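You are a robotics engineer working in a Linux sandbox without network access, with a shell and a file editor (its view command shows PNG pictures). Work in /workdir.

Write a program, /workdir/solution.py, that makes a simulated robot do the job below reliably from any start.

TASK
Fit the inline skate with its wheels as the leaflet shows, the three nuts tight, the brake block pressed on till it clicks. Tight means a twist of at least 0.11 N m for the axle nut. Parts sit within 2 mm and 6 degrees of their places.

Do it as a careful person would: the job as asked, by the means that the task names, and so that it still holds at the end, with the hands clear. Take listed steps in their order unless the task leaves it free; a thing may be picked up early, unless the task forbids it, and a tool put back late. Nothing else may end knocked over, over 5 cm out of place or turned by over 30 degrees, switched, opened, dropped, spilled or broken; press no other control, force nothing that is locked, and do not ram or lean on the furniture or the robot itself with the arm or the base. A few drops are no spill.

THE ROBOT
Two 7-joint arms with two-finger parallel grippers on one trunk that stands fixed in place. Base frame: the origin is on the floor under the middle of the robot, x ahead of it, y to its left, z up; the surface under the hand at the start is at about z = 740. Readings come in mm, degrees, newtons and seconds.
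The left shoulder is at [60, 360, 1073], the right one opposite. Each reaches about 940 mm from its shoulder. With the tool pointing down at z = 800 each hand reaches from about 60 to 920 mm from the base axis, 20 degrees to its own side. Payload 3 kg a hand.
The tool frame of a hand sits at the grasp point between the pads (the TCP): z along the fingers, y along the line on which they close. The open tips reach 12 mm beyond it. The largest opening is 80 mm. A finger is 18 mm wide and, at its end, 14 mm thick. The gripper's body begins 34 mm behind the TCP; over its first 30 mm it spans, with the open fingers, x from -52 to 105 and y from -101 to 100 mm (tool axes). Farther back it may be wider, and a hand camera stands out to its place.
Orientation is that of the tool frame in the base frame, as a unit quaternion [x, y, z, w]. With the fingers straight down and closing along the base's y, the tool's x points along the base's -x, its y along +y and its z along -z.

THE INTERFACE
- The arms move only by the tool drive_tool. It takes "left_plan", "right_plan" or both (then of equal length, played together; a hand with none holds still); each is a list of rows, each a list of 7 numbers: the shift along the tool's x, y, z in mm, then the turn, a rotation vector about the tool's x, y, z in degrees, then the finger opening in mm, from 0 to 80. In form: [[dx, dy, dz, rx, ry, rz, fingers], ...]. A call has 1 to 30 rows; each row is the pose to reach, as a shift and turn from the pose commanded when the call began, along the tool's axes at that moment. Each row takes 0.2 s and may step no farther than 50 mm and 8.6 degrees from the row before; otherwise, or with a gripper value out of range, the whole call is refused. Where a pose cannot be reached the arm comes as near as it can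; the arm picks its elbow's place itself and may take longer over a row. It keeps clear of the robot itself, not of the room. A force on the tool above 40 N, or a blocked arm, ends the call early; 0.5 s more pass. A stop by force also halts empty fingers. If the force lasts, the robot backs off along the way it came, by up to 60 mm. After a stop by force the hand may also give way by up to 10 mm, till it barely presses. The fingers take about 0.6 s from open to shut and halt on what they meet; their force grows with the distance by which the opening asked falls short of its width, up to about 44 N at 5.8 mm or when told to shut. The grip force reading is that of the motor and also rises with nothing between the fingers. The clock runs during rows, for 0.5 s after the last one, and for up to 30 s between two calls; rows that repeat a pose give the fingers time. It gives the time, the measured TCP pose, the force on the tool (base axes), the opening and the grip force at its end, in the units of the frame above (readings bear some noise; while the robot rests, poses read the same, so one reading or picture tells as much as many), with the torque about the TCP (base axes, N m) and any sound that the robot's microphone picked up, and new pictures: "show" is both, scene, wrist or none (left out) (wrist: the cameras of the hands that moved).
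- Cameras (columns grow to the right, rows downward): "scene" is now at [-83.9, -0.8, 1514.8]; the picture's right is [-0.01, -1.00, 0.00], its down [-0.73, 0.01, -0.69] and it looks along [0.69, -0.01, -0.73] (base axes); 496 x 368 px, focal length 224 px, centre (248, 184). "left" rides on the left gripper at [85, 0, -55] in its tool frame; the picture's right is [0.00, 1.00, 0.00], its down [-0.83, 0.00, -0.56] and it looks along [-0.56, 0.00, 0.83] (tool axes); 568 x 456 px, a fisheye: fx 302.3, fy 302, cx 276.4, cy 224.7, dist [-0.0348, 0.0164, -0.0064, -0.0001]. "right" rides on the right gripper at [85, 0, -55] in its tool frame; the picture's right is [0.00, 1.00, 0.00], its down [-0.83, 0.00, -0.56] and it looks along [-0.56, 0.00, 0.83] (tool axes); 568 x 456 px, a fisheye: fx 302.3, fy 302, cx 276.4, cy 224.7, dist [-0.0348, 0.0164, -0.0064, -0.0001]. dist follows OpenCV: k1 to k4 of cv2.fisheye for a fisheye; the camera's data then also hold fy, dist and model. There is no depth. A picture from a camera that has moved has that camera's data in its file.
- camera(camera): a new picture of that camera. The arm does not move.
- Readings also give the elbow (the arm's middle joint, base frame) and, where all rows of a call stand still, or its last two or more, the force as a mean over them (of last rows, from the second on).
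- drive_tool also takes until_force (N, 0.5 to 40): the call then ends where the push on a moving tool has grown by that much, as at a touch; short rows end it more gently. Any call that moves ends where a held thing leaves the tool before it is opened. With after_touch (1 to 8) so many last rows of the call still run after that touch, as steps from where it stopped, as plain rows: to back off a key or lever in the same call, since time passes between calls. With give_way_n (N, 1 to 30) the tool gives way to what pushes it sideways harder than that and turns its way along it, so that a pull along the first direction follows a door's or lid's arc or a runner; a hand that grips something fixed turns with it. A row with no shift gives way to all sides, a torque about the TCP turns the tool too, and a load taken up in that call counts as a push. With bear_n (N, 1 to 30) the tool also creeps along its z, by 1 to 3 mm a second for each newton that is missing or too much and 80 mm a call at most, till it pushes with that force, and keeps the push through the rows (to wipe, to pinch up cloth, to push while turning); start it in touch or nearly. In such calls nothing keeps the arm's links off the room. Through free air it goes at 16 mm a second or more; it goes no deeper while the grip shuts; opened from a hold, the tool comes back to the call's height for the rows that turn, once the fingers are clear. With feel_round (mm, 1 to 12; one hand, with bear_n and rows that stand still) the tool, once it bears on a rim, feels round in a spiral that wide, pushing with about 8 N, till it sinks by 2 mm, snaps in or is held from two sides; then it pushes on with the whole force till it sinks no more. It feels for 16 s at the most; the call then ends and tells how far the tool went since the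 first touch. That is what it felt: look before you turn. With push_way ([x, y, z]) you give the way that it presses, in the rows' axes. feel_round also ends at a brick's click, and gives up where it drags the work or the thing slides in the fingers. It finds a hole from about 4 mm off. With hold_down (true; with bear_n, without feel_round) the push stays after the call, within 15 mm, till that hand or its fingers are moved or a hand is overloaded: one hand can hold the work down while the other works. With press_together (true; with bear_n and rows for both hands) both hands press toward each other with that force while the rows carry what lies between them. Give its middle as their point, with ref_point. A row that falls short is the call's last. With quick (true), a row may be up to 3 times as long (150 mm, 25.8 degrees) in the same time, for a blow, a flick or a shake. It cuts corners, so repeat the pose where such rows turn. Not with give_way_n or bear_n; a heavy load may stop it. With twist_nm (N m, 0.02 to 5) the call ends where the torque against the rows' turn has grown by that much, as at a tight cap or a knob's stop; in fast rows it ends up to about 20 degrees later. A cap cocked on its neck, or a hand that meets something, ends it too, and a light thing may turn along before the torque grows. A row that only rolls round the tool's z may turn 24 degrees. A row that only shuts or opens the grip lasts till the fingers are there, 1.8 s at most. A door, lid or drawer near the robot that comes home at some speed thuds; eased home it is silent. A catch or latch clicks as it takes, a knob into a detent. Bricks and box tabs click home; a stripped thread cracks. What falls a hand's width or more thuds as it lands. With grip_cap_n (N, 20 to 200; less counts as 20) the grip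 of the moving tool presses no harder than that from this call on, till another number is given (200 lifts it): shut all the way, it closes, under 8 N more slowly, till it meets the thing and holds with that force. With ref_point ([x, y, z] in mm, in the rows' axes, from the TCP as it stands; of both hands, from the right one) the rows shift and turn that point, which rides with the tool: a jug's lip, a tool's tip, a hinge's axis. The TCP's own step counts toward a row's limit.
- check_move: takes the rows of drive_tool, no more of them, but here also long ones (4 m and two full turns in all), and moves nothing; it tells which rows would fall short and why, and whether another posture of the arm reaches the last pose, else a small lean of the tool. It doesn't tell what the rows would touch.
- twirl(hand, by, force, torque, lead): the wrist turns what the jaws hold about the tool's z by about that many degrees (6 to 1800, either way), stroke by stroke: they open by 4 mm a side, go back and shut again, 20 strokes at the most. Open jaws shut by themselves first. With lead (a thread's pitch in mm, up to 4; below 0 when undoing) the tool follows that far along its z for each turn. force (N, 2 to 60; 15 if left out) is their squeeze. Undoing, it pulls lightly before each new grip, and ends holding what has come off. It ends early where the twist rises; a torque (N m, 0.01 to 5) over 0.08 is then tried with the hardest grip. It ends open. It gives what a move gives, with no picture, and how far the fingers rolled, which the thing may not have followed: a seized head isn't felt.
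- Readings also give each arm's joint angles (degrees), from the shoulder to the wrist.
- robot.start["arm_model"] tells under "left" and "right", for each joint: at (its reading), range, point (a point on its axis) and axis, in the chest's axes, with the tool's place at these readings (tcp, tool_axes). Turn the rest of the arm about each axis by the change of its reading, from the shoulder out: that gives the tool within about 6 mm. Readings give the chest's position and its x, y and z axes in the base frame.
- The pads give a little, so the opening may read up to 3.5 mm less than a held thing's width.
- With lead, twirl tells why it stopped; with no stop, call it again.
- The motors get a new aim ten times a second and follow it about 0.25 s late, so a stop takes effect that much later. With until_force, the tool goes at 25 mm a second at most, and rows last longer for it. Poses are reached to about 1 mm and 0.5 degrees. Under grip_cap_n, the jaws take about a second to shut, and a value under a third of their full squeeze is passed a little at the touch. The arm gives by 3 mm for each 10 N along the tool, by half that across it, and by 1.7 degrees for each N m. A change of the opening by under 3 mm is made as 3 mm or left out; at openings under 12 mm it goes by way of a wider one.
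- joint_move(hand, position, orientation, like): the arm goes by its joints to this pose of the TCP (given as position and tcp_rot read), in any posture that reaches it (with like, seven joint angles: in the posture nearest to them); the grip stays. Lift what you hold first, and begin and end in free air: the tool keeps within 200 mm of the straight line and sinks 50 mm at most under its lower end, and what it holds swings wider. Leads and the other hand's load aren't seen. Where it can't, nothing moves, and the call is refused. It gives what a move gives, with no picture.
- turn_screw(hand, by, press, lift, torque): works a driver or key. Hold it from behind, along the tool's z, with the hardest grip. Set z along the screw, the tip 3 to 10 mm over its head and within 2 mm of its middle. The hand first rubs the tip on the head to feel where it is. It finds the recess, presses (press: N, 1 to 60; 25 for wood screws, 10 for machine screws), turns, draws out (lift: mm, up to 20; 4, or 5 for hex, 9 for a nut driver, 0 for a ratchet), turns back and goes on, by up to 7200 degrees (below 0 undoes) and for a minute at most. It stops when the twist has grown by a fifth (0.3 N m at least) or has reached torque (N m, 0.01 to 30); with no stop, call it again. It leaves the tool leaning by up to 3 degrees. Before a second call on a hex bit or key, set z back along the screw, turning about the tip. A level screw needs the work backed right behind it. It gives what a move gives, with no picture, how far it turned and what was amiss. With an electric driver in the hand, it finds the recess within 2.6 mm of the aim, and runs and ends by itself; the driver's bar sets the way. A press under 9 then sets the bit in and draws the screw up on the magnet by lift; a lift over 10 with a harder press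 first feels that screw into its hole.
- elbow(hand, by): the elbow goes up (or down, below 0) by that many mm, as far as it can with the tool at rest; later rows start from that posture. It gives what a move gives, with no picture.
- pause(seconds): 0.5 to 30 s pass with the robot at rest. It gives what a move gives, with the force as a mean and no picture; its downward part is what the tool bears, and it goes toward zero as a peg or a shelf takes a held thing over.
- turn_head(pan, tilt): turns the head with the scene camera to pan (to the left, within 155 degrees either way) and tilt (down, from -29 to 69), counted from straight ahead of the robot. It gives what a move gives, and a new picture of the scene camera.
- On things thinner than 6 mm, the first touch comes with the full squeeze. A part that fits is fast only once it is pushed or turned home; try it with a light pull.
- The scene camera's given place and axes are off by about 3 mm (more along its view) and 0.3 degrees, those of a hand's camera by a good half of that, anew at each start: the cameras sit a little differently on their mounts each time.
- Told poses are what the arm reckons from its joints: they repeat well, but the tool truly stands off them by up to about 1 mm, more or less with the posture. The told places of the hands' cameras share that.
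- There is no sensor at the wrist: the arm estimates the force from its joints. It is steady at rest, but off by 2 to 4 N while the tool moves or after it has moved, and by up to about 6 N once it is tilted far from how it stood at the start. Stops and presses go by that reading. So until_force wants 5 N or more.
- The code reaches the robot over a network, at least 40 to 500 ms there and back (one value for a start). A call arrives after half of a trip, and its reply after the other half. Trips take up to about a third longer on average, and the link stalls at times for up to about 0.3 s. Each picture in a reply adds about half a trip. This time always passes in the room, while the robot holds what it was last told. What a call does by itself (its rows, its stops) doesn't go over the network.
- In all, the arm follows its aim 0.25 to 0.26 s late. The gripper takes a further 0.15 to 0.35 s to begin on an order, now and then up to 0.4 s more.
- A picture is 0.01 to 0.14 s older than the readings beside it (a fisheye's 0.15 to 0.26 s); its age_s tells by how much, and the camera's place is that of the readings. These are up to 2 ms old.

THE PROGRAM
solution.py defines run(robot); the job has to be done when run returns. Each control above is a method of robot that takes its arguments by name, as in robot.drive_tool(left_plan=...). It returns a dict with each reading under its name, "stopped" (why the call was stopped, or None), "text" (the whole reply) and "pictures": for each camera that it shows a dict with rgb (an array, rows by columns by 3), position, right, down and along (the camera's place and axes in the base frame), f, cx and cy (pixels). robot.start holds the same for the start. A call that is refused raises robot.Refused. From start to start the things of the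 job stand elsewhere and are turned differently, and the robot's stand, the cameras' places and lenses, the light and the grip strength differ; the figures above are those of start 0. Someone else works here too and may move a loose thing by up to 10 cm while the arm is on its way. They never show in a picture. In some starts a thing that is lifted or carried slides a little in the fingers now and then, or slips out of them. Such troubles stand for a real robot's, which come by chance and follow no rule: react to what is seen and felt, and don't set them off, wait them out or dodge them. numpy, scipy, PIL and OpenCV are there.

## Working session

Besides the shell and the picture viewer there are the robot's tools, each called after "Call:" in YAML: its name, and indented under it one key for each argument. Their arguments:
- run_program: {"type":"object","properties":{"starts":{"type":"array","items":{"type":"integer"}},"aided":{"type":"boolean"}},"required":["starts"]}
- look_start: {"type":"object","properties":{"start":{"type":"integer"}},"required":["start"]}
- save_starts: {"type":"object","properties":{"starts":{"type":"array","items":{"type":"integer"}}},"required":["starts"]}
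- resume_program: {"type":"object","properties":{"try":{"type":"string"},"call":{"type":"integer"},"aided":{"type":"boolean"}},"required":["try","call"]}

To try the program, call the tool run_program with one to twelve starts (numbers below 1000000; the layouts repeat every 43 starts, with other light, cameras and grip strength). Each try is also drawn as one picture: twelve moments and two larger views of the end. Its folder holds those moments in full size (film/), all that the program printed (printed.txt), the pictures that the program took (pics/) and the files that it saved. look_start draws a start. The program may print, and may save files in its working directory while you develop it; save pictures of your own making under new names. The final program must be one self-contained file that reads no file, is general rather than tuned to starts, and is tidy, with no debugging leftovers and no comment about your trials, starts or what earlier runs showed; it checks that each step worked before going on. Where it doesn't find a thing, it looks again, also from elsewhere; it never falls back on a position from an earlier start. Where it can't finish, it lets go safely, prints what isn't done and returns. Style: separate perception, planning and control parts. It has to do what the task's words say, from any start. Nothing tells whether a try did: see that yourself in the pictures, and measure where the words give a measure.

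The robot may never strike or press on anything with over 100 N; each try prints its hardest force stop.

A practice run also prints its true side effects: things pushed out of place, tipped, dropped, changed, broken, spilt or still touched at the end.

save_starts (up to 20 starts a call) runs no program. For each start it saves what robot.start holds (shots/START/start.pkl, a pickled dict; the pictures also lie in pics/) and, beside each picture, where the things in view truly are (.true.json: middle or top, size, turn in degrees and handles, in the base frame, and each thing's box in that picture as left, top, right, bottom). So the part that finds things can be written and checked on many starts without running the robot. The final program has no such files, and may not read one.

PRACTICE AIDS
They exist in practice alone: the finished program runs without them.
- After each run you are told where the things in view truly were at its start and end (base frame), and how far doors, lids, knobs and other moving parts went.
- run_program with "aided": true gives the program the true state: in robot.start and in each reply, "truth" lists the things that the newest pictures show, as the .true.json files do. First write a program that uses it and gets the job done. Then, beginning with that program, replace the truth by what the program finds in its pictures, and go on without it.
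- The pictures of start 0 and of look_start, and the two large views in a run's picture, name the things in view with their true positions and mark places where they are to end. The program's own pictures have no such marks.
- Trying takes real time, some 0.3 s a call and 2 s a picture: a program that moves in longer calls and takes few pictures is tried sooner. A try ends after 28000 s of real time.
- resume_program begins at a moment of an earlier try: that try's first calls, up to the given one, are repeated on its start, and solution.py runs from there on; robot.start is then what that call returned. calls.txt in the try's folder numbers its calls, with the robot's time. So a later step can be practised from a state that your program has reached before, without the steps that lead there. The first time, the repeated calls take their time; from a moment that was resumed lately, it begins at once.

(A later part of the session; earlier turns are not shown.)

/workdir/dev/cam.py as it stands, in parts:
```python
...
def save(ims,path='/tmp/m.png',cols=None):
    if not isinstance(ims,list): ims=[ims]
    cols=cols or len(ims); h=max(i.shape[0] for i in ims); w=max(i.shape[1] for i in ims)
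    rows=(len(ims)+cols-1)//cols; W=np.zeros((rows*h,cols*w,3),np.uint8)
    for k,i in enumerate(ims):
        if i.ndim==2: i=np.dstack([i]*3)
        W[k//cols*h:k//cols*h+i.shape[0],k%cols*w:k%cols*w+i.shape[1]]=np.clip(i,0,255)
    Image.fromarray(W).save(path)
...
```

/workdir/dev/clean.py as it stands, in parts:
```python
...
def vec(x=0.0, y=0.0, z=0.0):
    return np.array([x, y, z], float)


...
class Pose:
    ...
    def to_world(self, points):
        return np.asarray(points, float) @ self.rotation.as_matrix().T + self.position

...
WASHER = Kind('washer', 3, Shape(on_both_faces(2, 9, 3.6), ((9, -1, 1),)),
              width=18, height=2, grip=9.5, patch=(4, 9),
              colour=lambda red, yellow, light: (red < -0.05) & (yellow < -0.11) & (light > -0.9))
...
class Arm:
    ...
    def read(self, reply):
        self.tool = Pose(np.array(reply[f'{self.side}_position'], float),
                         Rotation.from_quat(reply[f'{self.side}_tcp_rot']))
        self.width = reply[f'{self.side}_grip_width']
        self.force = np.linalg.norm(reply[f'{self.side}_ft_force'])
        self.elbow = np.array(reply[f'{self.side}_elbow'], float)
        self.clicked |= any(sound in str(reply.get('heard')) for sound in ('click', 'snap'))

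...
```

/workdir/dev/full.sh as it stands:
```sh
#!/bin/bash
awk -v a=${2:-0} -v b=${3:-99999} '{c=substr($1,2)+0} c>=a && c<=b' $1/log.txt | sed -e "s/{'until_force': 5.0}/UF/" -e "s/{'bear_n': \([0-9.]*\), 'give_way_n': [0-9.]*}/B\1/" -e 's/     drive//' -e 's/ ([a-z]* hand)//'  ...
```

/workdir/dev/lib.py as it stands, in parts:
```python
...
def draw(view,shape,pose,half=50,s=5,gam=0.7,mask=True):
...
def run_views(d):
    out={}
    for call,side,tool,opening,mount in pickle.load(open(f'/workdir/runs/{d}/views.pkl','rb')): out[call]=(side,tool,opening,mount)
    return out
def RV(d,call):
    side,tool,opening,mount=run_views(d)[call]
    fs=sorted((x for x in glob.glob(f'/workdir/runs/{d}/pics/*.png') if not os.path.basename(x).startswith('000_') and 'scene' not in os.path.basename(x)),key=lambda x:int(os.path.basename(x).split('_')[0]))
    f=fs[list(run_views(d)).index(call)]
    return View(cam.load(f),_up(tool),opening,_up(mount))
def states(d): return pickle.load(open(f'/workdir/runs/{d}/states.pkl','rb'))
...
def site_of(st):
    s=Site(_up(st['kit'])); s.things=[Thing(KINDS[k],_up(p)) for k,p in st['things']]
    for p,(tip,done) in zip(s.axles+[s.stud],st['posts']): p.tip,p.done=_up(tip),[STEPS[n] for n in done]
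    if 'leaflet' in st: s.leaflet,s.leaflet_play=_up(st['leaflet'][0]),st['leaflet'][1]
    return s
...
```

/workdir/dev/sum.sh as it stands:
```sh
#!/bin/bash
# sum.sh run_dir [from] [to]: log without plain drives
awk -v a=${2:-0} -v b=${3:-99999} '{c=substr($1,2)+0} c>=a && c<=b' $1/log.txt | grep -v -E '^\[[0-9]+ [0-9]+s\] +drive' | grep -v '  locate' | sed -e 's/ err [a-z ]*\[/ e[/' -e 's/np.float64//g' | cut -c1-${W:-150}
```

Call:
run_program:
  starts: [323,324,325,326,327,328,329,330,331,332,344,394]

```text
start 323: the program ran to its end; ended at 1321 s after 727 calls; force stops 0; side effects: none; picture: runs/041_start323/film.png
truly, at the start (base frame, mm): wheel bearing middle [495.0, 125.0, 763.0], turned -90.0 degrees; wheel bearing middle [555.0, 125.0, 763.0], turned -90.0 degrees; bearing spacer middle [615.0, 125.0, 765.0], turned -90.0 degrees; skate wheel middle [778.0, -399.0, 764.0], turned -78.0 degrees; axle washer middle [675.0, 125.0, 765.0], turned -90.0 degrees; wheel bearing middle [495.0, 190.0, 763.0], turned -90.0 degrees; wheel bearing middle [555.0, 190.0, 763.0], turned -90.0 degrees; bearing spacer middle [615.0, 190.0, 765.0], turned -90.0 degrees; skate wheel middle [713.0, -495.0, 764.0], turned -133.0 degrees; axle washer middle [675.0, 190.0, 765.0], turned -90.0 degrees; wheel bearing middle [495.0, 255.0, 763.0], turned -90.0 degrees; wheel bearing middle [555.0, 255.0, 763.0], turned -90.0 degrees; bearing spacer middle [615.0, 255.0, 765.0], turned -90.0 degrees; skate wheel middle [613.0, -497.0, 764.0], turned 116.0 degrees; axle washer middle [675.0, 255.0, 765.0], turned -90.0 degrees; frame plate middle [495.0, -90.0, 764.0], turned -90.0 degrees
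truly, at the end (base frame, mm): skate wheel middle [597.0, -20.0, 802.0], turned -80.0 degrees; axle washer middle [597.0, -20.0, 819.0], turned -146.0 degrees; skate wheel middle [596.0, -179.0, 802.0], turned -135.0 degrees; axle washer middle [597.0, -100.0, 819.0], turned -93.0 degrees; skate wheel middle [596.0, -100.0, 802.0], turned 117.0 degrees; axle washer middle [596.0, -179.0, 819.0], turned -112.0 degrees; frame plate middle [597.0, -100.0, 816.0], turned -90.0 degrees; axle nut middle [597.0, -99.0, 829.0], turned 1.0 degrees; axle nut middle [596.0, -179.0, 829.0], turned 60.0 degrees; axle nut middle [597.0, -19.0, 829.0], turned -43.0 degrees; brake block middle [593.0, 39.0, 803.0], turned 89.0 degrees; blue football shirt middle [816.0, 450.0, 782.0], its own corners (two of the hem, then the upper outer ends) [[752.0, 458.0, 746.0], [831.0, 475.0, 745.0], [844.0, 377.0, 770.0], [761.0, 501.0, 745.0]], the middle of its top edge [908.0, 390.0, 746.0], 15% lying open
The skate is fitted.
calls 727 robot time 1320.8 real min 62.4

start 324: the program ran to its end; ended at 1436 s after 772 calls; force stops 0; side effects: none; picture: runs/041_start324/film.png
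truly, at the start (base frame, mm): wheel bearing middle [545.0, 75.0, 763.0], turned -90.0 degrees; wheel bearing middle [605.0, 75.0, 763.0], turned -90.0 degrees; bearing spacer middle [665.0, 75.0, 765.0], turned -90.0 degrees; skate wheel middle [490.0, -465.0, 760.0], turned 117.0 degrees; axle washer middle [725.0, 75.0, 765.0], turned -90.0 degrees; wheel bearing middle [545.0, 140.0, 763.0], turned -90.0 degrees; wheel bearing middle [605.0, 140.0, 763.0], turned -90.0 degrees; bearing spacer middle [665.0, 140.0, 765.0], turned -90.0 degrees; skate wheel middle [803.0, -396.0, 764.0], turned 127.0 degrees; axle washer middle [725.0, 140.0, 765.0], turned -90.0 degrees; wheel bearing middle [545.0, 205.0, 763.0], turned -90.0 degrees; wheel bearing middle [605.0, 205.0, 763.0], turned -90.0 degrees; bearing spacer middle [665.0, 205.0, 765.0], turned -90.0 degrees; skate wheel middle [654.0, -573.0, 764.0], turned -173.0 degrees; axle washer middle [725.0, 205.0, 765.0], turned -90.0 degrees; frame plate middle [545.0, -140.0, 764.0], turned -90.0 degrees
truly, at the end (base frame, mm): skate wheel middle [646.0, -71.0, 802.0], turned 124.0 degrees; axle washer middle [646.0, -71.0, 819.0], turned -135.0 degrees; skate wheel middle [646.0, -231.0, 802.0], turned 126.0 degrees; skate wheel middle [646.0, -151.0, 802.0], turned -173.0 degrees; frame plate middle [646.0, -151.0, 816.0], turned -90.0 degrees; axle nut middle [646.0, -151.0, 829.0], turned -147.0 degrees; axle nut middle [646.0, -231.0, 829.0], turned -160.0 degrees; axle nut middle [646.0, -71.0, 829.0], turned 146.0 degrees; brake block middle [641.0, -13.0, 803.0], turned -106.0 degrees
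Trying again, as the washer slipped out of the left hand
The skate is fitted.
calls 772 robot time 1436.4 real min 63.9

start 325: the program ran to its end; ended at 1567 s after 770 calls; force stops 1, the hardest at 40 N; side effects: none; picture: runs/041_start325/film.png
truly, at the start (base frame, mm): wheel bearing middle [495.0, 125.0, 763.0], turned -90.0 degrees; wheel bearing middle [555.0, 125.0, 763.0], turned -90.0 degrees; bearing spacer middle [615.0, 125.0, 765.0], turned -90.0 degrees; skate wheel middle [672.0, -297.0, 764.0], turned -90.0 degrees; axle washer middle [675.0, 125.0, 765.0], turned -90.0 degrees; wheel bearing middle [495.0, 190.0, 763.0], turned -90.0 degrees; wheel bearing middle [555.0, 190.0, 763.0], turned -90.0 degrees; bearing spacer middle [615.0, 190.0, 765.0], turned -90.0 degrees; skate wheel middle [745.0, -505.0, 764.0], turned 23.0 degrees; axle washer middle [675.0, 190.0, 765.0], turned -90.0 degrees; wheel bearing middle [495.0, 255.0, 763.0], turned -90.0 degrees; wheel bearing middle [555.0, 255.0, 763.0], turned -90.0 degrees; bearing spacer middle [615.0, 255.0, 765.0], turned -90.0 degrees; skate wheel middle [578.0, -358.0, 764.0], turned -7.0 degrees; axle washer middle [675.0, 255.0, 765.0], turned -90.0 degrees; frame plate middle [495.0, -90.0, 764.0], turned -90.0 degrees
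truly, at the end (base frame, mm): skate wheel middle [596.0, -21.0, 802.0], turned -150.0 degrees; axle washer middle [596.0, -21.0, 820.0], turned -45.0 degrees; skate wheel middle [596.0, -181.0, 802.0], turned 23.0 degrees; axle washer middle [596.0, -101.0, 820.0], turned -89.0 degrees; skate wheel middle [596.0, -101.0, 802.0], turned -9.0 degrees; axle washer middle [596.0, -181.0, 820.0], turned -64.0 degrees; frame plate middle [596.0, -101.0, 817.0], turned -90.0 degrees; axle nut middle [596.0, -21.0, 829.0], turned 109.0 degrees; axle nut middle [596.0, -101.0, 829.0], turned -159.0 degrees; axle nut middle [596.0, -181.0, 829.0], turned 11.0 degrees; brake block middle [591.0, 37.0, 803.0], turned -70.0 degrees; blue football shirt middle [816.0, 450.0, 782.0], its own corners (two of the hem, then the upper outer ends) [[752.0, 457.0, 746.0], [831.0, 474.0, 745.0], [844.0, 376.0, 770.0], [761.0, 501.0, 745.0]], the middle of its top edge [909.0, 390.0, 746.0], 15% lying open
The skate is fitted.
calls 770 robot time 1566.8 real min 71.3

start 326: the program ran to its end; ended at 1573 s after 736 calls; force stops 0; side effects: none; picture: runs/041_start326/film.png
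truly, at the start (base frame, mm): wheel bearing middle [545.0, 125.0, 763.0], turned -90.0 degrees; wheel bearing middle [605.0, 125.0, 763.0], turned -90.0 degrees; bearing spacer middle [665.0, 125.0, 765.0], turned -90.0 degrees; skate wheel middle [502.0, -354.0, 764.0], turned 78.0 degrees; axle washer middle [725.0, 125.0, 765.0], turned -90.0 degrees; wheel bearing middle [545.0, 190.0, 763.0], turned -90.0 degrees; wheel bearing middle [605.0, 190.0, 763.0], turned -90.0 degrees; bearing spacer middle [665.0, 190.0, 765.0], turned -90.0 degrees; skate wheel middle [597.0, -496.0, 764.0], turned -73.0 degrees; axle washer middle [725.0, 190.0, 765.0], turned -90.0 degrees; wheel bearing middle [545.0, 255.0, 763.0], turned -90.0 degrees; wheel bearing middle [605.0, 255.0, 763.0], turned -90.0 degrees; bearing spacer middle [665.0, 255.0, 765.0], turned -90.0 degrees; skate wheel middle [760.0, -318.0, 764.0], turned -28.0 degrees; axle washer middle [725.0, 255.0, 765.0], turned -90.0 degrees; frame plate middle [545.0, -90.0, 764.0], turned -90.0 degrees
truly, at the end (base frame, mm): skate wheel middle [646.0, -101.0, 802.0], turned 79.0 degrees; axle washer middle [647.0, -21.0, 819.0], turned -135.0 degrees; skate wheel middle [646.0, -180.0, 802.0], turned -73.0 degrees; axle washer middle [647.0, -100.0, 819.0], turned -88.0 degrees; skate wheel middle [646.0, -21.0, 802.0], turned -29.0 degrees; frame plate middle [646.0, -101.0, 816.0], turned -90.0 degrees; axle nut middle [646.0, -101.0, 829.0], turned -88.0 degrees; axle nut middle [646.0, -181.0, 829.0], turned 38.0 degrees; axle nut middle [646.0, -21.0, 829.0], turned 92.0 degrees; brake block middle [642.0, 37.0, 803.0], turned -56.0 degrees
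The skate is fitted.
calls 736 robot time 1572.8 real min 70.0

start 327: the program ran to its end; ended at 1587 s after 757 calls; force stops 0; side effects: none; picture: runs/041_start327/film.png
truly, at the start (base frame, mm): wheel bearing middle [495.0, 175.0, 763.0], turned -90.0 degrees; wheel bearing middle [555.0, 175.0, 763.0], turned -90.0 degrees; bearing spacer middle [615.0, 175.0, 765.0], turned -90.0 degrees; skate wheel middle [655.0, -245.0, 764.0], turned -90.0 degrees; axle washer middle [675.0, 175.0, 765.0], turned -90.0 degrees; wheel bearing middle [495.0, 240.0, 763.0], turned -90.0 degrees; wheel bearing middle [555.0, 240.0, 763.0], turned -90.0 degrees; bearing spacer middle [615.0, 240.0, 765.0], turned -90.0 degrees; skate wheel middle [747.0, -422.0, 764.0], turned 21.0 degrees; axle washer middle [675.0, 240.0, 765.0], turned -90.0 degrees; wheel bearing middle [495.0, 305.0, 763.0], turned -90.0 degrees; wheel bearing middle [555.0, 305.0, 763.0], turned -90.0 degrees; bearing spacer middle [615.0, 305.0, 765.0], turned -90.0 degrees; skate wheel middle [654.0, -389.0, 764.0], turned -180.0 degrees; axle washer middle [675.0, 305.0, 765.0], turned -90.0 degrees; frame plate middle [495.0, -40.0, 764.0], turned -90.0 degrees
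truly, at the end (base frame, mm): skate wheel middle [596.0, 28.0, 802.0], turned -170.0 degrees; axle washer middle [596.0, -132.0, 819.0], turned -133.0 degrees; skate wheel middle [595.0, -132.0, 802.0], turned 20.0 degrees; axle washer middle [597.0, 28.0, 820.0], turned -69.0 degrees; skate wheel middle [596.0, -52.0, 802.0], turned -176.0 degrees; axle washer middle [596.0, -52.0, 819.0], turned -112.0 degrees; frame plate middle [596.0, -52.0, 816.0], turned -90.0 degrees; axle nut middle [597.0, 28.0, 829.0], turned 147.0 degrees; axle nut middle [596.0, -52.0, 829.0], turned 125.0 degrees; axle nut middle [596.0, -132.0, 829.0], turned -159.0 degrees; brake block middle [592.0, 86.0, 803.0], turned -172.0 degrees; blue football shirt middle [816.0, 500.0, 782.0], its own corners (two of the hem, then the upper outer ends) [[752.0, 507.0, 746.0], [831.0, 524.0, 745.0], [844.0, 426.0, 770.0], [761.0, 551.0, 745.0]], the middle of its top edge [909.0, 440.0, 746.0], 15% lying open
Trying again, as the washer slipped out of the left hand
The skate is fitted.
calls 757 robot time 1586.5 real min 70.4

start 328: the program ran to its end; ended at 1437 s after 733 calls; force stops 0; side effects: none; picture: runs/041_start328/film.png
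truly, at the start (base frame, mm): wheel bearing middle [495.0, 225.0, 763.0], turned -90.0 degrees; wheel bearing middle [555.0, 225.0, 763.0], turned -90.0 degrees; bearing spacer middle [615.0, 225.0, 765.0], turned -90.0 degrees; skate wheel middle [697.0, -206.0, 764.0], turned 150.0 degrees; axle washer middle [675.0, 225.0, 765.0], turned -90.0 degrees; wheel bearing middle [495.0, 290.0, 763.0], turned -90.0 degrees; wheel bearing middle [555.0, 290.0, 763.0], turned -90.0 degrees; bearing spacer middle [615.0, 290.0, 765.0], turned -90.0 degrees; skate wheel middle [566.0, -307.0, 764.0], turned 74.0 degrees; axle washer middle [675.0, 290.0, 765.0], turned -90.0 degrees; wheel bearing middle [495.0, 355.0, 763.0], turned -90.0 degrees; wheel bearing middle [555.0, 355.0, 763.0], turned -90.0 degrees; bearing spacer middle [615.0, 355.0, 765.0], turned -90.0 degrees; skate wheel middle [676.0, -399.0, 764.0], turned -145.0 degrees; axle washer middle [675.0, 355.0, 765.0], turned -90.0 degrees; frame plate middle [495.0, 10.0, 764.0], turned -90.0 degrees
truly, at the end (base frame, mm): skate wheel middle [596.0, 80.0, 802.0], turned -180.0 degrees; axle washer middle [597.0, 79.0, 819.0], turned -135.0 degrees; skate wheel middle [596.0, -80.0, 802.0], turned 74.0 degrees; axle washer middle [597.0, -1.0, 819.0], turned -91.0 degrees; skate wheel middle [596.0, -1.0, 802.0], turned -147.0 degrees; axle washer middle [597.0, -80.0, 819.0], turned -120.0 degrees; frame plate middle [597.0, -1.0, 816.0], turned -90.0 degrees; axle nut middle [596.0, 0.0, 829.0], turned 105.0 degrees; axle nut middle [596.0, -80.0, 829.0], turned 107.0 degrees; axle nut middle [597.0, 80.0, 829.0], turned 13.0 degrees; brake block middle [592.0, 138.0, 803.0], turned 96.0 degrees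; blue football shirt middle [816.0, 550.0, 782.0], its own corners (two of the hem, then the upper outer ends) [[752.0, 558.0, 746.0], [831.0, 575.0, 745.0], [844.0, 477.0, 770.0], [760.0, 601.0, 745.0]], the middle of its top edge [908.0, 490.0, 746.0], 15% lying open
The skate is fitted.
calls 733 robot time 1436.8 real min 64.9

start 329: the program ran to its end; ended at 1416 s after 732 calls; force stops 0; side effects: none; picture: runs/041_start329/film.png
truly, at the start (base frame, mm): wheel bearing middle [545.0, 125.0, 763.0], turned -90.0 degrees; wheel bearing middle [605.0, 125.0, 763.0], turned -90.0 degrees; bearing spacer middle [665.0, 125.0, 765.0], turned -90.0 degrees; skate wheel middle [787.0, -300.0, 764.0], turned 119.0 degrees; axle washer middle [725.0, 125.0, 765.0], turned -90.0 degrees; wheel bearing middle [545.0, 190.0, 763.0], turned -90.0 degrees; wheel bearing middle [605.0, 190.0, 763.0], turned -90.0 degrees; bearing spacer middle [665.0, 190.0, 765.0], turned -90.0 degrees; skate wheel middle [668.0, -317.0, 764.0], turned -68.0 degrees; axle washer middle [725.0, 190.0, 765.0], turned -90.0 degrees; wheel bearing middle [545.0, 255.0, 763.0], turned -90.0 degrees; wheel bearing middle [605.0, 255.0, 763.0], turned -90.0 degrees; bearing spacer middle [665.0, 255.0, 765.0], turned -90.0 degrees; skate wheel middle [634.0, -405.0, 764.0], turned -6.0 degrees; axle washer middle [725.0, 255.0, 765.0], turned -90.0 degrees; frame plate middle [545.0, -90.0, 764.0], turned -90.0 degrees
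truly, at the end (base frame, mm): skate wheel middle [646.0, -180.0, 802.0], turned 117.0 degrees; axle washer middle [647.0, -20.0, 819.0], turned -135.0 degrees; skate wheel middle [646.0, -20.0, 802.0], turned -81.0 degrees; skate wheel middle [646.0, -101.0, 802.0], turned -7.0 degrees; frame plate middle [647.0, -100.0, 816.0], turned -90.0 degrees; axle nut middle [646.0, -100.0, 829.0], turned -124.0 degrees; axle nut middle [646.0, -180.0, 829.0], turned -23.0 degrees; axle nut middle [647.0, -20.0, 829.0], turned 106.0 degrees; brake block middle [642.0, 38.0, 803.0], turned -120.0 degrees
The skate is fitted.
calls 732 robot time 1416.4 real min 66.1

start 330: the program ran to its end; ended at 1724 s after 916 calls; force stops 1, the hardest at 52 N; side effects: none; picture: runs/041_start330/film.png
truly, at the start (base frame, mm): wheel bearing middle [645.0, 175.0, 763.0], turned -90.0 degrees; wheel bearing middle [705.0, 175.0, 763.0], turned -90.0 degrees; bearing spacer middle [765.0, 175.0, 765.0], turned -90.0 degrees; skate wheel middle [840.0, -249.0, 764.0], turned 44.0 degrees; axle washer middle [825.0, 175.0, 765.0], turned -90.0 degrees; wheel bearing middle [645.0, 240.0, 763.0], turned -90.0 degrees; wheel bearing middle [705.0, 240.0, 763.0], turned -90.0 degrees; bearing spacer middle [765.0, 240.0, 765.0], turned -90.0 degrees; skate wheel middle [891.0, -363.0, 764.0], turned 26.0 degrees; axle washer middle [825.0, 240.0, 765.0], turned -90.0 degrees; wheel bearing middle [645.0, 305.0, 763.0], turned -90.0 degrees; wheel bearing middle [705.0, 305.0, 763.0], turned -90.0 degrees; bearing spacer middle [765.0, 305.0, 765.0], turned -90.0 degrees; skate wheel middle [794.0, -402.0, 764.0], turned -19.0 degrees; axle washer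 middle [825.0, 305.0, 765.0], turned -90.0 degrees; frame plate middle [645.0, -40.0, 764.0], turned -90.0 degrees
truly, at the end (base frame, mm): skate wheel middle [747.0, -131.0, 802.0], turned 74.0 degrees; skate wheel middle [748.0, 29.0, 802.0], turned 27.0 degrees; skate wheel middle [748.0, -51.0, 802.0], turned -19.0 degrees; frame plate middle [748.0, -51.0, 816.0], turned -90.0 degrees; axle nut middle [748.0, -51.0, 829.0], turned -25.0 degrees; axle nut middle [747.0, -131.0, 829.0], turned 18.0 degrees; axle nut middle [748.0, 29.0, 829.0], turned -179.0 degrees; brake block middle [744.0, 87.0, 803.0], turned -12.0 degrees
The skate is fitted.
calls 916 robot time 1724.2 real min 71.5

start 331: the program ran to its end; ended at 1619 s after 804 calls; force stops 1, the hardest at 40 N; side effects: none; picture: runs/041_start331/film.png
truly, at the start (base frame, mm): wheel bearing middle [595.0, 75.0, 763.0], turned -90.0 degrees; wheel bearing middle [655.0, 75.0, 763.0], turned -90.0 degrees; bearing spacer middle [715.0, 75.0, 765.0], turned -90.0 degrees; skate wheel middle [688.0, -342.0, 764.0], turned -19.0 degrees; axle washer middle [775.0, 75.0, 765.0], turned -90.0 degrees; wheel bearing middle [595.0, 140.0, 763.0], turned -90.0 degrees; wheel bearing middle [655.0, 140.0, 763.0], turned -90.0 degrees; bearing spacer middle [715.0, 140.0, 765.0], turned -90.0 degrees; skate wheel middle [680.0, -429.0, 764.0], turned 10.0 degrees; axle washer middle [775.0, 140.0, 765.0], turned -90.0 degrees; wheel bearing middle [595.0, 205.0, 763.0], turned -90.0 degrees; wheel bearing middle [655.0, 205.0, 763.0], turned -90.0 degrees; bearing spacer middle [715.0, 205.0, 765.0], turned -90.0 degrees; skate wheel middle [713.0, -527.0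, 764.0], turned 28.0 degrees; axle washer middle [775.0, 205.0, 765.0], turned -90.0 degrees; frame plate middle [595.0, -140.0, 764.0], turned -90.0 degrees
truly, at the end (base frame, mm): skate wheel middle [697.0, -71.0, 802.0], turned -50.0 degrees; axle washer middle [697.0, -71.0, 819.0], turned -135.0 degrees; skate wheel middle [696.0, -230.0, 802.0], turned -20.0 degrees; skate wheel middle [696.0, -150.0, 802.0], turned 26.0 degrees; frame plate middle [696.0, -151.0, 816.0], turned -90.0 degrees; axle nut middle [697.0, -70.0, 829.0], turned 146.0 degrees; axle nut middle [696.0, -150.0, 829.0], turned -89.0 degrees; axle nut middle [696.0, -230.0, 829.0], turned 38.0 degrees; brake block middle [693.0, -12.0, 803.0], turned 69.0 degrees
Trying again, as the brake block slipped out of the right hand
The skate is fitted.
calls 804 robot time 1618.8 real min 65.7

start 332: the program ran to its end; ended at 1342 s after 720 calls; force stops 0; side effects: none; picture: runs/041_start332/film.png
truly, at the start (base frame, mm): wheel bearing middle [545.0, 175.0, 763.0], turned -90.0 degrees; wheel bearing middle [605.0, 175.0, 763.0], turned -90.0 degrees; bearing spacer middle [665.0, 175.0, 765.0], turned -90.0 degrees; skate wheel middle [792.0, -240.0, 764.0], turned 109.0 degrees; axle washer middle [725.0, 175.0, 765.0], turned -90.0 degrees; wheel bearing middle [545.0, 240.0, 763.0], turned -90.0 degrees; wheel bearing middle [605.0, 240.0, 763.0], turned -90.0 degrees; bearing spacer middle [665.0, 240.0, 765.0], turned -90.0 degrees; skate wheel middle [561.0, -340.0, 765.0], turned -8.0 degrees; axle washer middle [725.0, 240.0, 765.0], turned -90.0 degrees; wheel bearing middle [545.0, 305.0, 763.0], turned -90.0 degrees; wheel bearing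 middle [605.0, 305.0, 763.0], turned -90.0 degrees; bearing spacer middle [665.0, 305.0, 765.0], turned -90.0 degrees; skate wheel middle [702.0, -467.0, 764.0], turned 98.0 degrees; axle washer middle [725.0, 305.0, 765.0], turned -90.0 degrees; frame plate middle [545.0, -40.0, 764.0], turned -90.0 degrees
truly, at the end (base frame, mm): skate wheel middle [646.0, 29.0, 802.0], turned 124.0 degrees; axle washer middle [646.0, 29.0, 819.0], turned -134.0 degrees; skate wheel middle [646.0, -131.0, 802.0], turned 20.0 degrees; axle washer middle [647.0, -51.0, 819.0], turned -88.0 degrees; skate wheel middle [646.0, -51.0, 802.0], turned 94.0 degrees; axle washer middle [646.0, -131.0, 819.0], turned -108.0 degrees; frame plate middle [646.0, -51.0, 816.0], turned -90.0 degrees; axle nut middle [646.0, -51.0, 829.0], turned 122.0 degrees; axle nut middle [647.0, 29.0, 829.0], turned 11.0 degrees; axle nut middle [646.0, -131.0, 829.0], turned 68.0 degrees; brake block middle [642.0, 87.0, 803.0], turned -123.0 degrees
The skate is fitted.
calls 720 robot time 1342.4 real min 60.1

start 344: the program ran to its end; ended at 1423 s after 749 calls; force stops 0; side effects: none; picture: runs/041_start344/film.png
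truly, at the start (base frame, mm): wheel bearing middle [495.0, 225.0, 763.0], turned -90.0 degrees; wheel bearing middle [555.0, 225.0, 763.0], turned -90.0 degrees; bearing spacer middle [615.0, 225.0, 765.0], turned -90.0 degrees; skate wheel middle [726.0, -209.0, 764.0], turned 179.0 degrees; axle washer middle [675.0, 225.0, 765.0], turned -90.0 degrees; wheel bearing middle [495.0, 290.0, 763.0], turned -90.0 degrees; wheel bearing middle [555.0, 290.0, 763.0], turned -90.0 degrees; bearing spacer middle [615.0, 290.0, 765.0], turned -90.0 degrees; skate wheel middle [725.0, -290.0, 764.0], turned -90.0 degrees; axle washer middle [675.0, 290.0, 765.0], turned -90.0 degrees; wheel bearing middle [495.0, 355.0, 763.0], turned -90.0 degrees; wheel bearing middle [555.0, 355.0, 763.0], turned -90.0 degrees; bearing spacer middle [615.0, 355.0, 765.0], turned -90.0 degrees; skate wheel middle [610.0, -358.0, 764.0], turned -125.0 degrees; axle washer middle [675.0, 355.0, 765.0], turned -90.0 degrees; frame plate middle [495.0, 10.0, 764.0], turned -90.0 degrees
truly, at the end (base frame, mm): skate wheel middle [596.0, 79.0, 802.0], turned 179.0 degrees; axle washer middle [597.0, 80.0, 819.0], turned -47.0 degrees; skate wheel middle [596.0, -81.0, 802.0], turned -44.0 degrees; axle washer middle [597.0, -1.0, 819.0], turned -93.0 degrees; skate wheel middle [596.0, -1.0, 802.0], turned -129.0 degrees; axle washer middle [596.0, -81.0, 819.0], turned -66.0 degrees; frame plate middle [597.0, -1.0, 816.0], turned -90.0 degrees; axle nut middle [596.0, 0.0, 829.0], turned -98.0 degrees; axle nut middle [597.0, 80.0, 829.0], turned 19.0 degrees; axle nut middle [596.0, -80.0, 829.0], turned 66.0 degrees; brake block middle [593.0, 138.0, 803.0], turned -90.0 degrees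; blue football shirt middle [816.0, 550.0, 782.0], its own corners (two of the hem, then the upper outer ends) [[752.0, 557.0, 746.0], [831.0, 574.0, 745.0], [844.0, 476.0, 770.0], [761.0, 601.0, 745.0]], the middle of its top edge [909.0, 490.0, 746.0], 15% lying open
The skate is fitted.
calls 749 robot time 1423.2 real min 68.0

start 394: the program ran to its end; ended at 1972 s after 1186 calls; force stops 0; side effects: none; picture: runs/041_start394/film.png
truly, at the start (base frame, mm): wheel bearing middle [645.0, 175.0, 763.0], turned -90.0 degrees; wheel bearing middle [705.0, 175.0, 763.0], turned -90.0 degrees; bearing spacer middle [765.0, 175.0, 765.0], turned -90.0 degrees; skate wheel middle [771.0, -254.0, 764.0], turned 29.0 degrees; axle washer middle [825.0, 175.0, 765.0], turned -90.0 degrees; wheel bearing middle [645.0, 240.0, 763.0], turned -90.0 degrees; wheel bearing middle [705.0, 240.0, 763.0], turned -90.0 degrees; bearing spacer middle [765.0, 240.0, 765.0], turned -90.0 degrees; skate wheel middle [818.0, -345.0, 764.0], turned -85.0 degrees; axle washer middle [825.0, 240.0, 765.0], turned -90.0 degrees; wheel bearing middle [645.0, 305.0, 763.0], turned -90.0 degrees; wheel bearing middle [705.0, 305.0, 763.0], turned -90.0 degrees; bearing spacer middle [765.0, 305.0, 765.0], turned -90.0 degrees; skate wheel middle [805.0, -435.0, 764.0], turned -90.0 degrees; axle washer middle [825.0, 305.0, 765.0], turned -90.0 degrees; frame plate middle [645.0, -40.0, 764.0], turned -90.0 degrees
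truly, at the end (base frame, mm): skate wheel middle [747.0, 31.0, 802.0], turned -12.0 degrees; axle washer middle [747.0, -130.0, 820.0], turned -135.0 degrees; skate wheel middle [747.0, -129.0, 802.0], turned -85.0 degrees; axle washer middle [747.0, -50.0, 820.0], turned -91.0 degrees; skate wheel middle [747.0, -49.0, 802.0], turned -103.0 degrees; frame plate middle [746.0, -49.0, 817.0], turned -90.0 degrees; axle nut middle [925.0, -238.0, 760.0], turned 143.0 degrees; axle nut middle [746.0, -386.0, 760.0], turned 103.0 degrees; axle nut middle [899.0, -428.0, 760.0], turned -140.0 degrees; brake block middle [666.0, -287.0, 764.0], turned 70.0 degrees
Trying again, as the washer slipped out of the right hand
Stopped, as no washer is to be found within reach.
Not done: washer on the heel axle, nut on the middle axle, nut on the toe axle, nut on the heel axle, brake block on the brake stud.
calls 1186 robot time 1972.0 real min 51.1
```

```bash
cd /workdir; d=runs/041_start394; n=$(grep '===== washer heel' $d/log.txt | head -1 | cut -d'[' -f2 | cut -d' ' -f1); dev/sum.sh $d $n | cut -c1-130 | head -70
```

```text
[744 1221s] ===== washer heel axle real 37 min
[748 1225s] measure_post heel axle views 2 reach 4 sup 0.60 tip [101.9  69.6  79.9] 
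[754 1233s] recognise washer views 3 [ 133.6 -128.5    1.6] tilt 0.0 sup 0.78 n 66  
[754 1233s] detect washer wanted 1: [([133.6, -128.5, 1.0], 0)] 
[760 1241s] recognise washer views 3 [-53.7 -11.2  -2.8] tilt 16.3 sup 0.43 n 22  
[760 1241s] recognise washer views 2 [ -58.3 -218.   -13.9] tilt 0.0 sup 0.34 n 17  
[760 1241s] recognise washer views 2 [ -57.  -256.1  -11.8] tilt 0.0 sup 0.00 n 0  
[760 1241s] detect washer wanted 1: [([-53.7, -11.2, -8.5], 16)] (2.1s cpu)
[764 1247s] recognise washer views 2 [-51.4 -19.1  -6.3] tilt 0.0 sup 0.29 n 75  (2.1s cpu)
[766 1251s] recognise washer views 3 [-51.4 -19.1  -6.1] tilt 0.0 sup 0.00 n 0  (2.9s cpu)
[772 1260s] recognise washer views 2 [138.9 134.3   9.6] tilt 36.9 sup 0.00 n 0  
[772 1260s] recognise washer views 2 [123.8 144.5   9.4] tilt 0.0 sup 0.42 n 34  
[772 1260s] recognise washer views 2 [ 182.2 -113.7    7.6] tilt 35.8 sup 0.54 n 40  
[772 1260s] detect washer wanted 1: [([123.8, 144.5, 9.4], 0)] (2.0s cpu)
[779 1275s] recognise washer views 2 [-57.4 114.1 -12.2] tilt 15.5 sup 0.37 n 26  
[779 1275s] recognise washer views 2 [-54.9 136.9  -5.6] tilt 15.5 sup 0.35 n 24  
[779 1275s] recognise washer views 2 [-55.   93.2  -5.5] tilt 15.0 sup 0.31 n 26  
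[779 1275s] recognise washer views 2 [-54.8 204.6  -6.5] tilt 0.0 sup 0.24 n 33  
[779 1275s] detect washer wanted 1: [([-57.4, 114.1, -8.6], 15)] (3.0s cpu)
[783 1282s] recognise washer views 2 [-52.8 113.2  -7.9] tilt 32.7 sup 0.26 n 68  (2.4s cpu)
[785 1286s] recognise washer views 3 [-53.1 110.1 -11.3] tilt 0.0 sup 0.00 n 0  (3.5s cpu)
[791 1295s] recognise washer views 3 [135.5 115.1  -7.1] tilt 38.1 sup 0.00 n 0  
[791 1295s] recognise washer views 3 [171.  132.6   7.3] tilt 33.3 sup 0.00 n 0  
[791 1295s] recognise washer views 2 [ -48.2 -202.    -3. ] tilt 0.0 sup 0.00 n 0  
[791 1295s] recognise washer views 2 [ -48.2 -202.4   -3. ] tilt 0.0 sup 0.00 n 0  
[791 1295s] detect washer wanted 1: [] (3.3s cpu)
[799 1306s] recognise washer views 3 [299.  456.5  -1.6] tilt 0.0 sup 0.34 n 60  (1.2s cpu)
[799 1306s] recognise washer views 3 [223.  448.9  -5.1] tilt 0.0 sup 0.00 n 0  (1.1s cpu)
[799 1306s] recognise washer views 3 [305.6  70.3 -15. ] tilt 48.0 sup 0.67 n 54  
[799 1306s] recognise washer views 2 [-53.6 348.5  -3.6] tilt 0.0 sup 0.00 n 0  
[799 1306s] detect washer wanted 1: [] (4.2s cpu)
[807 1321s] recognise washer views 3 [218.1 446.5  -8.2] tilt 31.4 sup 0.00 n 0  
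[807 1321s] recognise washer views 3 [229.6 446.7  -8.5] tilt 29.8 sup 0.00 n 0  
[807 1321s] recognise washer views 3 [256.  447.   -7.9] tilt 29.2 sup 0.29 n 60  
[807 1321s] recognise washer views 2 [307.  275.9 -11.3] tilt 36.9 sup 0.00 n 0  
[807 1321s] detect washer wanted 1: [] (3.6s cpu)
[816 1336s] recognise washer views 3 [ 236.3 -449.    -3.4] tilt 0.0 sup 0.00 n 0  (1.2s cpu)
[816 1336s] recognise washer views 3 [297.1 -61.3  -6.1] tilt 47.0 sup 0.60 n 72  
[816 1336s] recognise washer views 2 [ -53.4 -362.7   -9.4] tilt 28.7 sup 0.29 n 40  
[816 1336s] detect washer wanted 1: [] (3.0s cpu)
[824 1349s] recognise washer views 2 [108.  152.9   6.9] tilt 34.6 sup 0.48 n 22  
[824 1349s] recognise washer views 2 [311.  100.4  -0.4] tilt 30.6 sup 0.36 n 27  
[824 1349s] recognise washer views 3 [225.4 -72.1  -6.5] tilt 34.2 sup 0.26 n 60  
[824 1349s] detect washer wanted 1: [([108.0, 152.9, 5.9], 35)] (2.2s cpu)
[831 1365s] recognise washer views 3 [249.2 -92.4  -7. ] tilt 33.0 sup 0.33 n 54  
[831 1365s] recognise washer views 2 [-55.9 122.7 -20.1] tilt 29.9 sup 0.27 n 42  
[831 1365s] recognise washer views 3 [-52.7 368.6  -1. ] tilt 0.0 sup 0.00 n 0  
[831 1365s] recognise washer views 3 [-53.7  55.2  -4.8] tilt 0.0 sup 0.22 n 58  (1.3s cpu)
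[831 1365s] detect washer wanted 1: [] (4.2s cpu)
[840 1381s] recognise washer views 3 [ 237.4 -449.4   -2.1] tilt 30.2 sup 0.24 n 54  (1.3s cpu)
[840 1381s] recognise washer views 2 [ -53.9 -347.7   -3.5] tilt 0.0 sup 0.00 n 0  
[840 1381s] recognise washer views 3 [302.1 -51.8 -11.3] tilt 42.1 sup 0.55 n 60  
[840 1381s] detect washer wanted 1: [] (3.3s cpu)
[848 1395s] recognise washer views 2 [110.9 162.7   5.7] tilt 0.0 sup 0.45 n 21  
[848 1395s] recognise washer views 3 [263.3 -50.5  -8.9] tilt 33.4 sup 0.34 n 60  
[848 1395s] recognise washer views 3 [233.5 -59.9  -0.7] tilt 0.0 sup 0.00 n 0  
[848 1395s] detect washer wanted 1: [([110.9, 162.7, 1.0], 0)] (3.0s cpu)
[853 1408s] recognise washer views 2 [109.9 170.1  -1.6] tilt 0.0 sup 0.00 n 0  
[860 1418s] recognise washer views 2 [-54.6 128.9  -5.7] tilt 15.8 sup 0.29 n 34  
[860 1418s] recognise washer views 2 [-55.9 128.4  -9.5] tilt 15.5 sup 0.29 n 34  
[860 1418s] recognise washer views 2 [-53.4 113.9  -3.9] tilt 0.0 sup 0.00 n 0  
[860 1418s] recognise washer views 2 [-54.5 143.3  -7.1] tilt 0.0 sup 0.00 n 0  
[860 1418s] detect washer wanted 1: [] (3.9s cpu)
[864 1428s]     elbow l 0 {'by': 300} [774.6 305.9 920.7] h0.2 t20.0 w 80.1 F [ 2. -1.  0.] e22  
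[867 1431s]     elbow l 0 {'by': 300} [847.2 220.3 902.9] h-0.3 t0.2 w 80.1 F [ 1. -1. -1.] e14  
[870 1433s] recognise washer views 3 [294.1 456.4  -1.9] tilt 36.3 sup 0.35 n 60  
[870 1433s] recognise washer views 3 [242.6 448.7  -2.7] tilt 0.0 sup 0.00 n 0  (1.1s cpu)
[870 1433s] recognise washer views 3 [303.9  69.2 -13.2] tilt 46.8 sup 0.65 n 55  
[870 1433s] recognise washer views 2 [-53.7 332.3  -4.7] tilt 0.0 sup 0.00 n 0  
[870 1433s] detect washer wanted 1: [] (3.8s cpu)
```

```bash
cd /workdir && for s in 325 330 331; do echo == $s; dev/full.sh runs/041_start$s | grep -B2 -A2 -E 'limit' | cut -c1-170; done
```

```text
== 325
[97 190s] l 2  [ 596.3 -180.   838.7] h0.1 t0.0 w 11.8 F [ 2. -0.  1.] e15  
[98 192s] l 3  [ 596.5 -179.5  837.2] h-0.2 t0.0 w 11.8 F [ 1. -2. -1.] e15  
[99 194s] l 29 {'until_force': 30.0} [ 596.7 -179.9  831.6] h-0.2 t0.3 w 11.8 F [ 1. -1.  0.] e16 row 6: the force on the tool passed its limit at 40 N (the readings are 
[99 194s] proud lower bearing 22.0 
[100 194s] l 2  [ 597.5 -180.1  836.9] h-0.2 t0.3 w 11.8 F [ 1. -0.  0.] e15  
== 330
[504 832s] r 3  [ 746.6 -129.2  838. ] h0.1 t0.4 w 12.0 F [-2.  2. -0.] e13  
[505 833s] r 2  [ 746.7 -129.2  838. ] h0.1 t0.4 w 12.0 F [-2.  2. -0.] e13  
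[506 837s] r 25 {'until_force': 30.0} [ 747.3 -129.3  826.7] h0.1 t0.3 w 12.0 F [-3.  4.  1.] e13 row 19: the force on the tool passed its limit at 52 N (the readings are
[506 837s] proud upper bearing -0.5 
[507 838s] r 2  [ 747.2 -129.6  831.1] h0.1 t0.3 w 12.0 F [-2.  4.  0.] e13  
== 331
[259 488s] r 3  [ 697.7 -149.9  832.1] h0.5 t0.3 w 23.8 F [-0.  0.  0.] e5  
[260 489s] r 2  [ 697.6 -150.   832. ] h0.5 t0.4 w 23.8 F [-0.  0.  0.] e5  
[261 492s] r 22 {'until_force': 30.0} [ 698.  -148.7  827.4] h0.5 t0.4 w 23.8 F [-2.  2.  2.] e5 row 14: the force on the tool passed its limit at 40 N (the readings are 
[261 492s] proud wheel 0.5 
[262 493s] r 2  [ 698.9 -149.1  831.5] h0.5 t0.4 w 23.8 F [-0.  0. -0.] e5  
```

```bash
cd /workdir && d=runs/041_start394; dev/sum.sh $d 600 748 | grep -v -E 'elbow' | cut -c1-140 | tail -42; cat dev/lib.py
```

```text
[602 1003s] check_load views 1 load [0.75 0.01 9.33] tilt 0.0 yaw 0.1 w 16.8  
[602 1003s] pick washer left ok=True h0 t0 open 32 exact False rel 0 cost 25.7 
[602 1003s] plan_set_down [ 15.7 150.   12. ] h0 t0 
[614 1025s] recognise washer views 2 [ 15.9 150.    0.5] tilt 0.0 sup 0.72 n 70  
[624 1039s] check_load views 1 load [ 0.23  0.   10.85] tilt 0.1 yaw 0.1 w 16.4  
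[624 1039s] pick washer right ok=True h0 t0 open 32 exact True rel 0 cost 0.5 
[631 1050s] try_on washer ok=True height -13.1 (seat -13.6) 
[632 1052s] ===== washer toe axle real 32 min
[636 1055s] measure_post toe axle views 2 reach 4 sup 0.59 tip [101.4 -90.   80.5] 
[642 1066s] recognise washer views 2 [180.1 344.9  13.2] tilt 0.0 sup 0.68 n 65  
[651 1078s] check_load views 1 load [ 0.45 -0.01  9.53] tilt 0.2 yaw 0.0 w 15.7  
[651 1078s] pick washer left ok=True h30 t0 open 32 exact False rel 0 cost 26.5 
[651 1078s] plan_set_down [ 15.4 150.   12. ] h0 t0 
[663 1100s] recognise washer views 2 [ 14.8 149.6   0.6] tilt 0.0 sup 0.71 n 68  
[670 1110s] check_load views 1 load [-0.43 -0.02 10.92] tilt 0.0 yaw -29.4 w 15.7  
[670 1110s] pick washer right ok=True h0 t0 open 32 exact True rel 0 cost 0.5 
[673 1116s] PRINT Trying again, as the washer slipped out of the right hand
[680 1121s] find_on_post None 
[686 1127s] recognise washer views 3 [235.7 148.4  -1.1] tilt 33.1 sup 0.00 n 0  (1.1s cpu)
[686 1127s] recognise washer views 3 [108.8 159.8   9.2] tilt 15.0 sup 0.34 n 57  (1.1s cpu)
[686 1127s] recognise washer views 3 [-53.1   3.3  -1.6] tilt 16.1 sup 0.27 n 44  (1.5s cpu)
[686 1127s] recognise washer views 2 [ -54.2 -102.5   -4.1] tilt 15.1 sup 0.26 n 34  (1.0s cpu)
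[686 1127s] detect washer wanted 1: [] (5.1s cpu)
[694 1140s] recognise washer views 3 [ 134.  -127.9   -0.4] tilt 0.0 sup 0.69 n 58  
[694 1140s] detect washer wanted 1: [([134.0, -127.9, 1.0], 0)] 
[698 1145s] measure_post toe axle views 2 reach 4 sup 0.64 tip [101.5 -90.   80.4] 
[703 1158s] recognise washer views 2 [180.4 214.7  13.4] tilt 0.0 sup 0.69 n 72  
[710 1167s] check_load views 1 load [ 0.58  0.2  10.01] tilt 0.0 yaw 0.0 w 16.8  
[710 1167s] pick washer left ok=True h45 t0 open 32 exact False rel 0 cost 27.8 
[710 1167s] plan_set_down [ 15.6 149.8  12. ] h0 t0 
[722 1191s] recognise washer views 2 [ 14.3 149.5   0.1] tilt 0.0 sup 0.80 n 71  
[730 1202s] check_load views 1 load [ 0.1   0.02 10.85] tilt 0.0 yaw -44.8 w 16.4  
[730 1202s] pick washer right ok=True h0 t0 open 32 exact True rel 0 cost 0.5 
[736 1211s] try_on washer ok=False height 3.9 (seat -13.6) 
[740 1214s] measure_post toe axle views 2 reach 4 sup 0.61 tip [101.5 -90.2  80.4] 
[740 1214s] check_load views 2 load [-0.19  0.01 10.85] tilt 0.0 yaw -44.8 w 16.4  
[743 1220s] try_on washer ok=True height -13.1 (seat -13.6) 
[744 1221s] ===== washer heel axle real 37 min
[748 1225s] measure_post heel axle views 2 reach 4 sup 0.60 tip [101.9  69.6  79.9] 
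import sys,glob,os,pickle,time; sys.path.insert(0,'/workdir/dev')
import cam
from copy import copy
from functools import cached_property
from clean import *
np.set_printoptions(suppress=True,precision=2,linewidth=200)
PP={0:(495,10),1:(495,10),2:(545,-140),3:(595,-40),4:(495,-40),5:(595,10),6:(545,10),7:(645,-40),8:(495,-90),9:(495,10),10:(595,-90),15:(545,-40),11:(495,-90),19:(495,-90),12:(495,-40),16:(495,-40),17:(495,-40),13:(595,10),18:(545,10),14:(495,-140)}
def V(path,mount=None,width=None):
    p=pickle.load(open(path+'.pkl','rb'))
    v=View(p,Pose(np.array(p['tcp']),Rotation.from_quat(p['quat'])),width or p.get('width',80),mount or CAMERA_MOUNT); return v
def draw(view,shape,pose,half=50,s=5,gam=0.7,mask=True):
    c=view.project(pose.position+UP*np.mean([r[1] for r in shape.rings])); o=c-half
    M=np.array([[s,0,-o[0]*s],[0,s,-o[1]*s]],float)
    im=cv2.warpAffine(cam.gam(view.picture['rgb'],gam),M,(2*half*s,2*half*s),flags=cv2.INTER_CUBIC)
    if mask:
        m=cv2.warpAffine(view.open_sight,M,(2*half*s,2*half*s)); e=cv2.morphologyEx((m>.5).astype(np.uint8),cv2.MORPH_GRADIENT,np.ones((2,2),np.uint8)); im[e>0]=(255,0,255)
    t=Trace(view,shape,pose)
    if len(t.runs):
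      off,cl=t.offsets(pose)
      for r,a,b in zip(t.pixels(pose),off,cl):
        for q in r[1:3]: cv2.circle(im,tuple(((q-o)*s).round().astype(int).tolist()),1,(0,255,0) if abs(a)<.8 and b>.3 else (0,80,255),-1)
    return im
M={k:Pose(a,Rotation.from_quat(b)) for k,(a,b) in pickle.load(open('/workdir/dev/mounts.pkl','rb')).items()}
def meanscore(data,sh):
    tot=n=0
    for vs,pose in data:
        for v in vs:
            t=Trace(v,sh,pose)
            if len(t.runs): tot+=t.scores(pose,np.zeros((1,3)))[0]; n+=len(t.runs)
    return tot/max(n,1)
def tune(mk,x,data,freedom,rounds=3,steps=(0.6,0.3,0.15)):
    x=dict(x)
    for st in steps[:rounds]:
        data=[(vs,refine(vs,mk(**x),p,freedom).pose) for vs,p in data]
        for k in x:
            c=[(meanscore(data,mk(**dict(x,**{k:x[k]+st*j}))),j) for j in (-2,-1,0,1,2)]
            x[k]=round(x[k]+st*max(c)[1],2)
    fits=[refine(vs,mk(**x),p,freedom) for vs,p in data]
    print(x,np.array([f.support for f in fits])); return x,fits
import json
from PIL import Image
def _up(t): return Pose(np.array(t[0]), Rotation.from_quat(t[1]))
def run_views(d):
    out={}
    for call,side,tool,opening,mount in pickle.load(open(f'/workdir/runs/{d}/views.pkl','rb')): out[call]=(side,tool,opening,mount)
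    return out
def RV(d,call):
    side,tool,opening,mount=run_views(d)[call]
    fs=sorted((x for x in glob.glob(f'/workdir/runs/{d}/pics/*.png') if not os.path.basename(x).startswith('000_') and 'scene' not in os.path.basename(x)),key=lambda x:int(os.path.basename(x).split('_')[0]))
    f=fs[list(run_views(d)).index(call)]
    return View(cam.load(f),_up(tool),opening,_up(mount))
def states(d): return pickle.load(open(f'/workdir/runs/{d}/states.pkl','rb'))
STEPS = {s.name: s for s in (LOWER_BEARING, SPACER_STEP, WHEEL_STEP, UPPER_BEARING, PLATE_STEP, WASHER_STEP, NUT_STEP, BLOCK_STEP)}
KINDS = {s.kind.name: s.kind for s in STEPS.values()}
def site_of(st):
    s=Site(_up(st['kit'])); s.things=[Thing(KINDS[k],_up(p)) for k,p in st['things']]
    for p,(tip,done) in zip(s.axles+[s.stud],st['posts']): p.tip,p.done=_up(tip),[STEPS[n] for n in done]
    if 'leaflet' in st: s.leaflet,s.leaflet_play=_up(st['leaflet'][0]),st['leaflet'][1]
    return s
def V0(path):
    p=pickle.load(open(path+'.pkl','rb')); c=Pose(np.array(p['position']),Rotation.from_matrix(cam.axes(p).T))
    return View(p,c.compose(CAMERA_MOUNT.relative(Pose(vec()))),80,CAMERA_MOUNT)
```

```bash
cd /workdir && cat > /tmp/a.py <<'EOF'
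exec(open('/workdir/dev/lib.py').read())
d='041_start394'
rv=run_views(d); calls=[c for c in rv if 686<c<=694 or 748<c<=754]
print([(c,rv[c][0]) for c in calls])
st=states(d)[-1]; site=site_of(st)
p=Pose(site.kit.to_world(vec(133.6,-128.5,1)))
ims=[draw(RV(d,c),WASHER.shape,p,half=70,s=3) for c in calls]
cam.save(ims,cols=4)
EOF
python3 /tmp/a.py; dev/full.sh runs/041_start394 670 675 | cut -c1-200
```

```text
[(688, 'right'), (690, 'right'), (692, 'right'), (694, 'right'), (750, 'right'), (752, 'right'), (754, 'right')]
[670 1110s] check_load views 1 load [-0.43 -0.02 10.92] tilt 0.0 yaw -29.4 w 15.7  
[670 1110s] pick washer right ok=True h0 t0 open 32 exact True rel 0 cost 0.5 
[671 1112s] r 3  [687.  109.8 802.4] h0.1 t0.0 w 15.7 F [-1. -1.  0.] e11  
[672 1114s] r 8  [ 687.8 -129.8  802.7] h0.1 t0.0 w 15.7 F [-0. -0.  1.] e7  
[673 1116s] r 6  [ 747.2 -129.7  860. ] h0.2 t0.0 w 0.0 F [-1. -0.  0.] e7 row 6: the held thing left the tool; the commanded pose is now the measured one 
[673 1116s] PRINT Trying again, as the washer slipped out of the right hand
[674 1117s] r 2  [ 747.1 -129.5  864.5] h0.1 t0.0 w 0.0 F [-0.  1. -1.] e7  
[675 1118s] r 3  [ 766.7 -167.1  878.5] h0.1 t0.0 w 39.9 F [ 0. -1.  0.] e7  
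```

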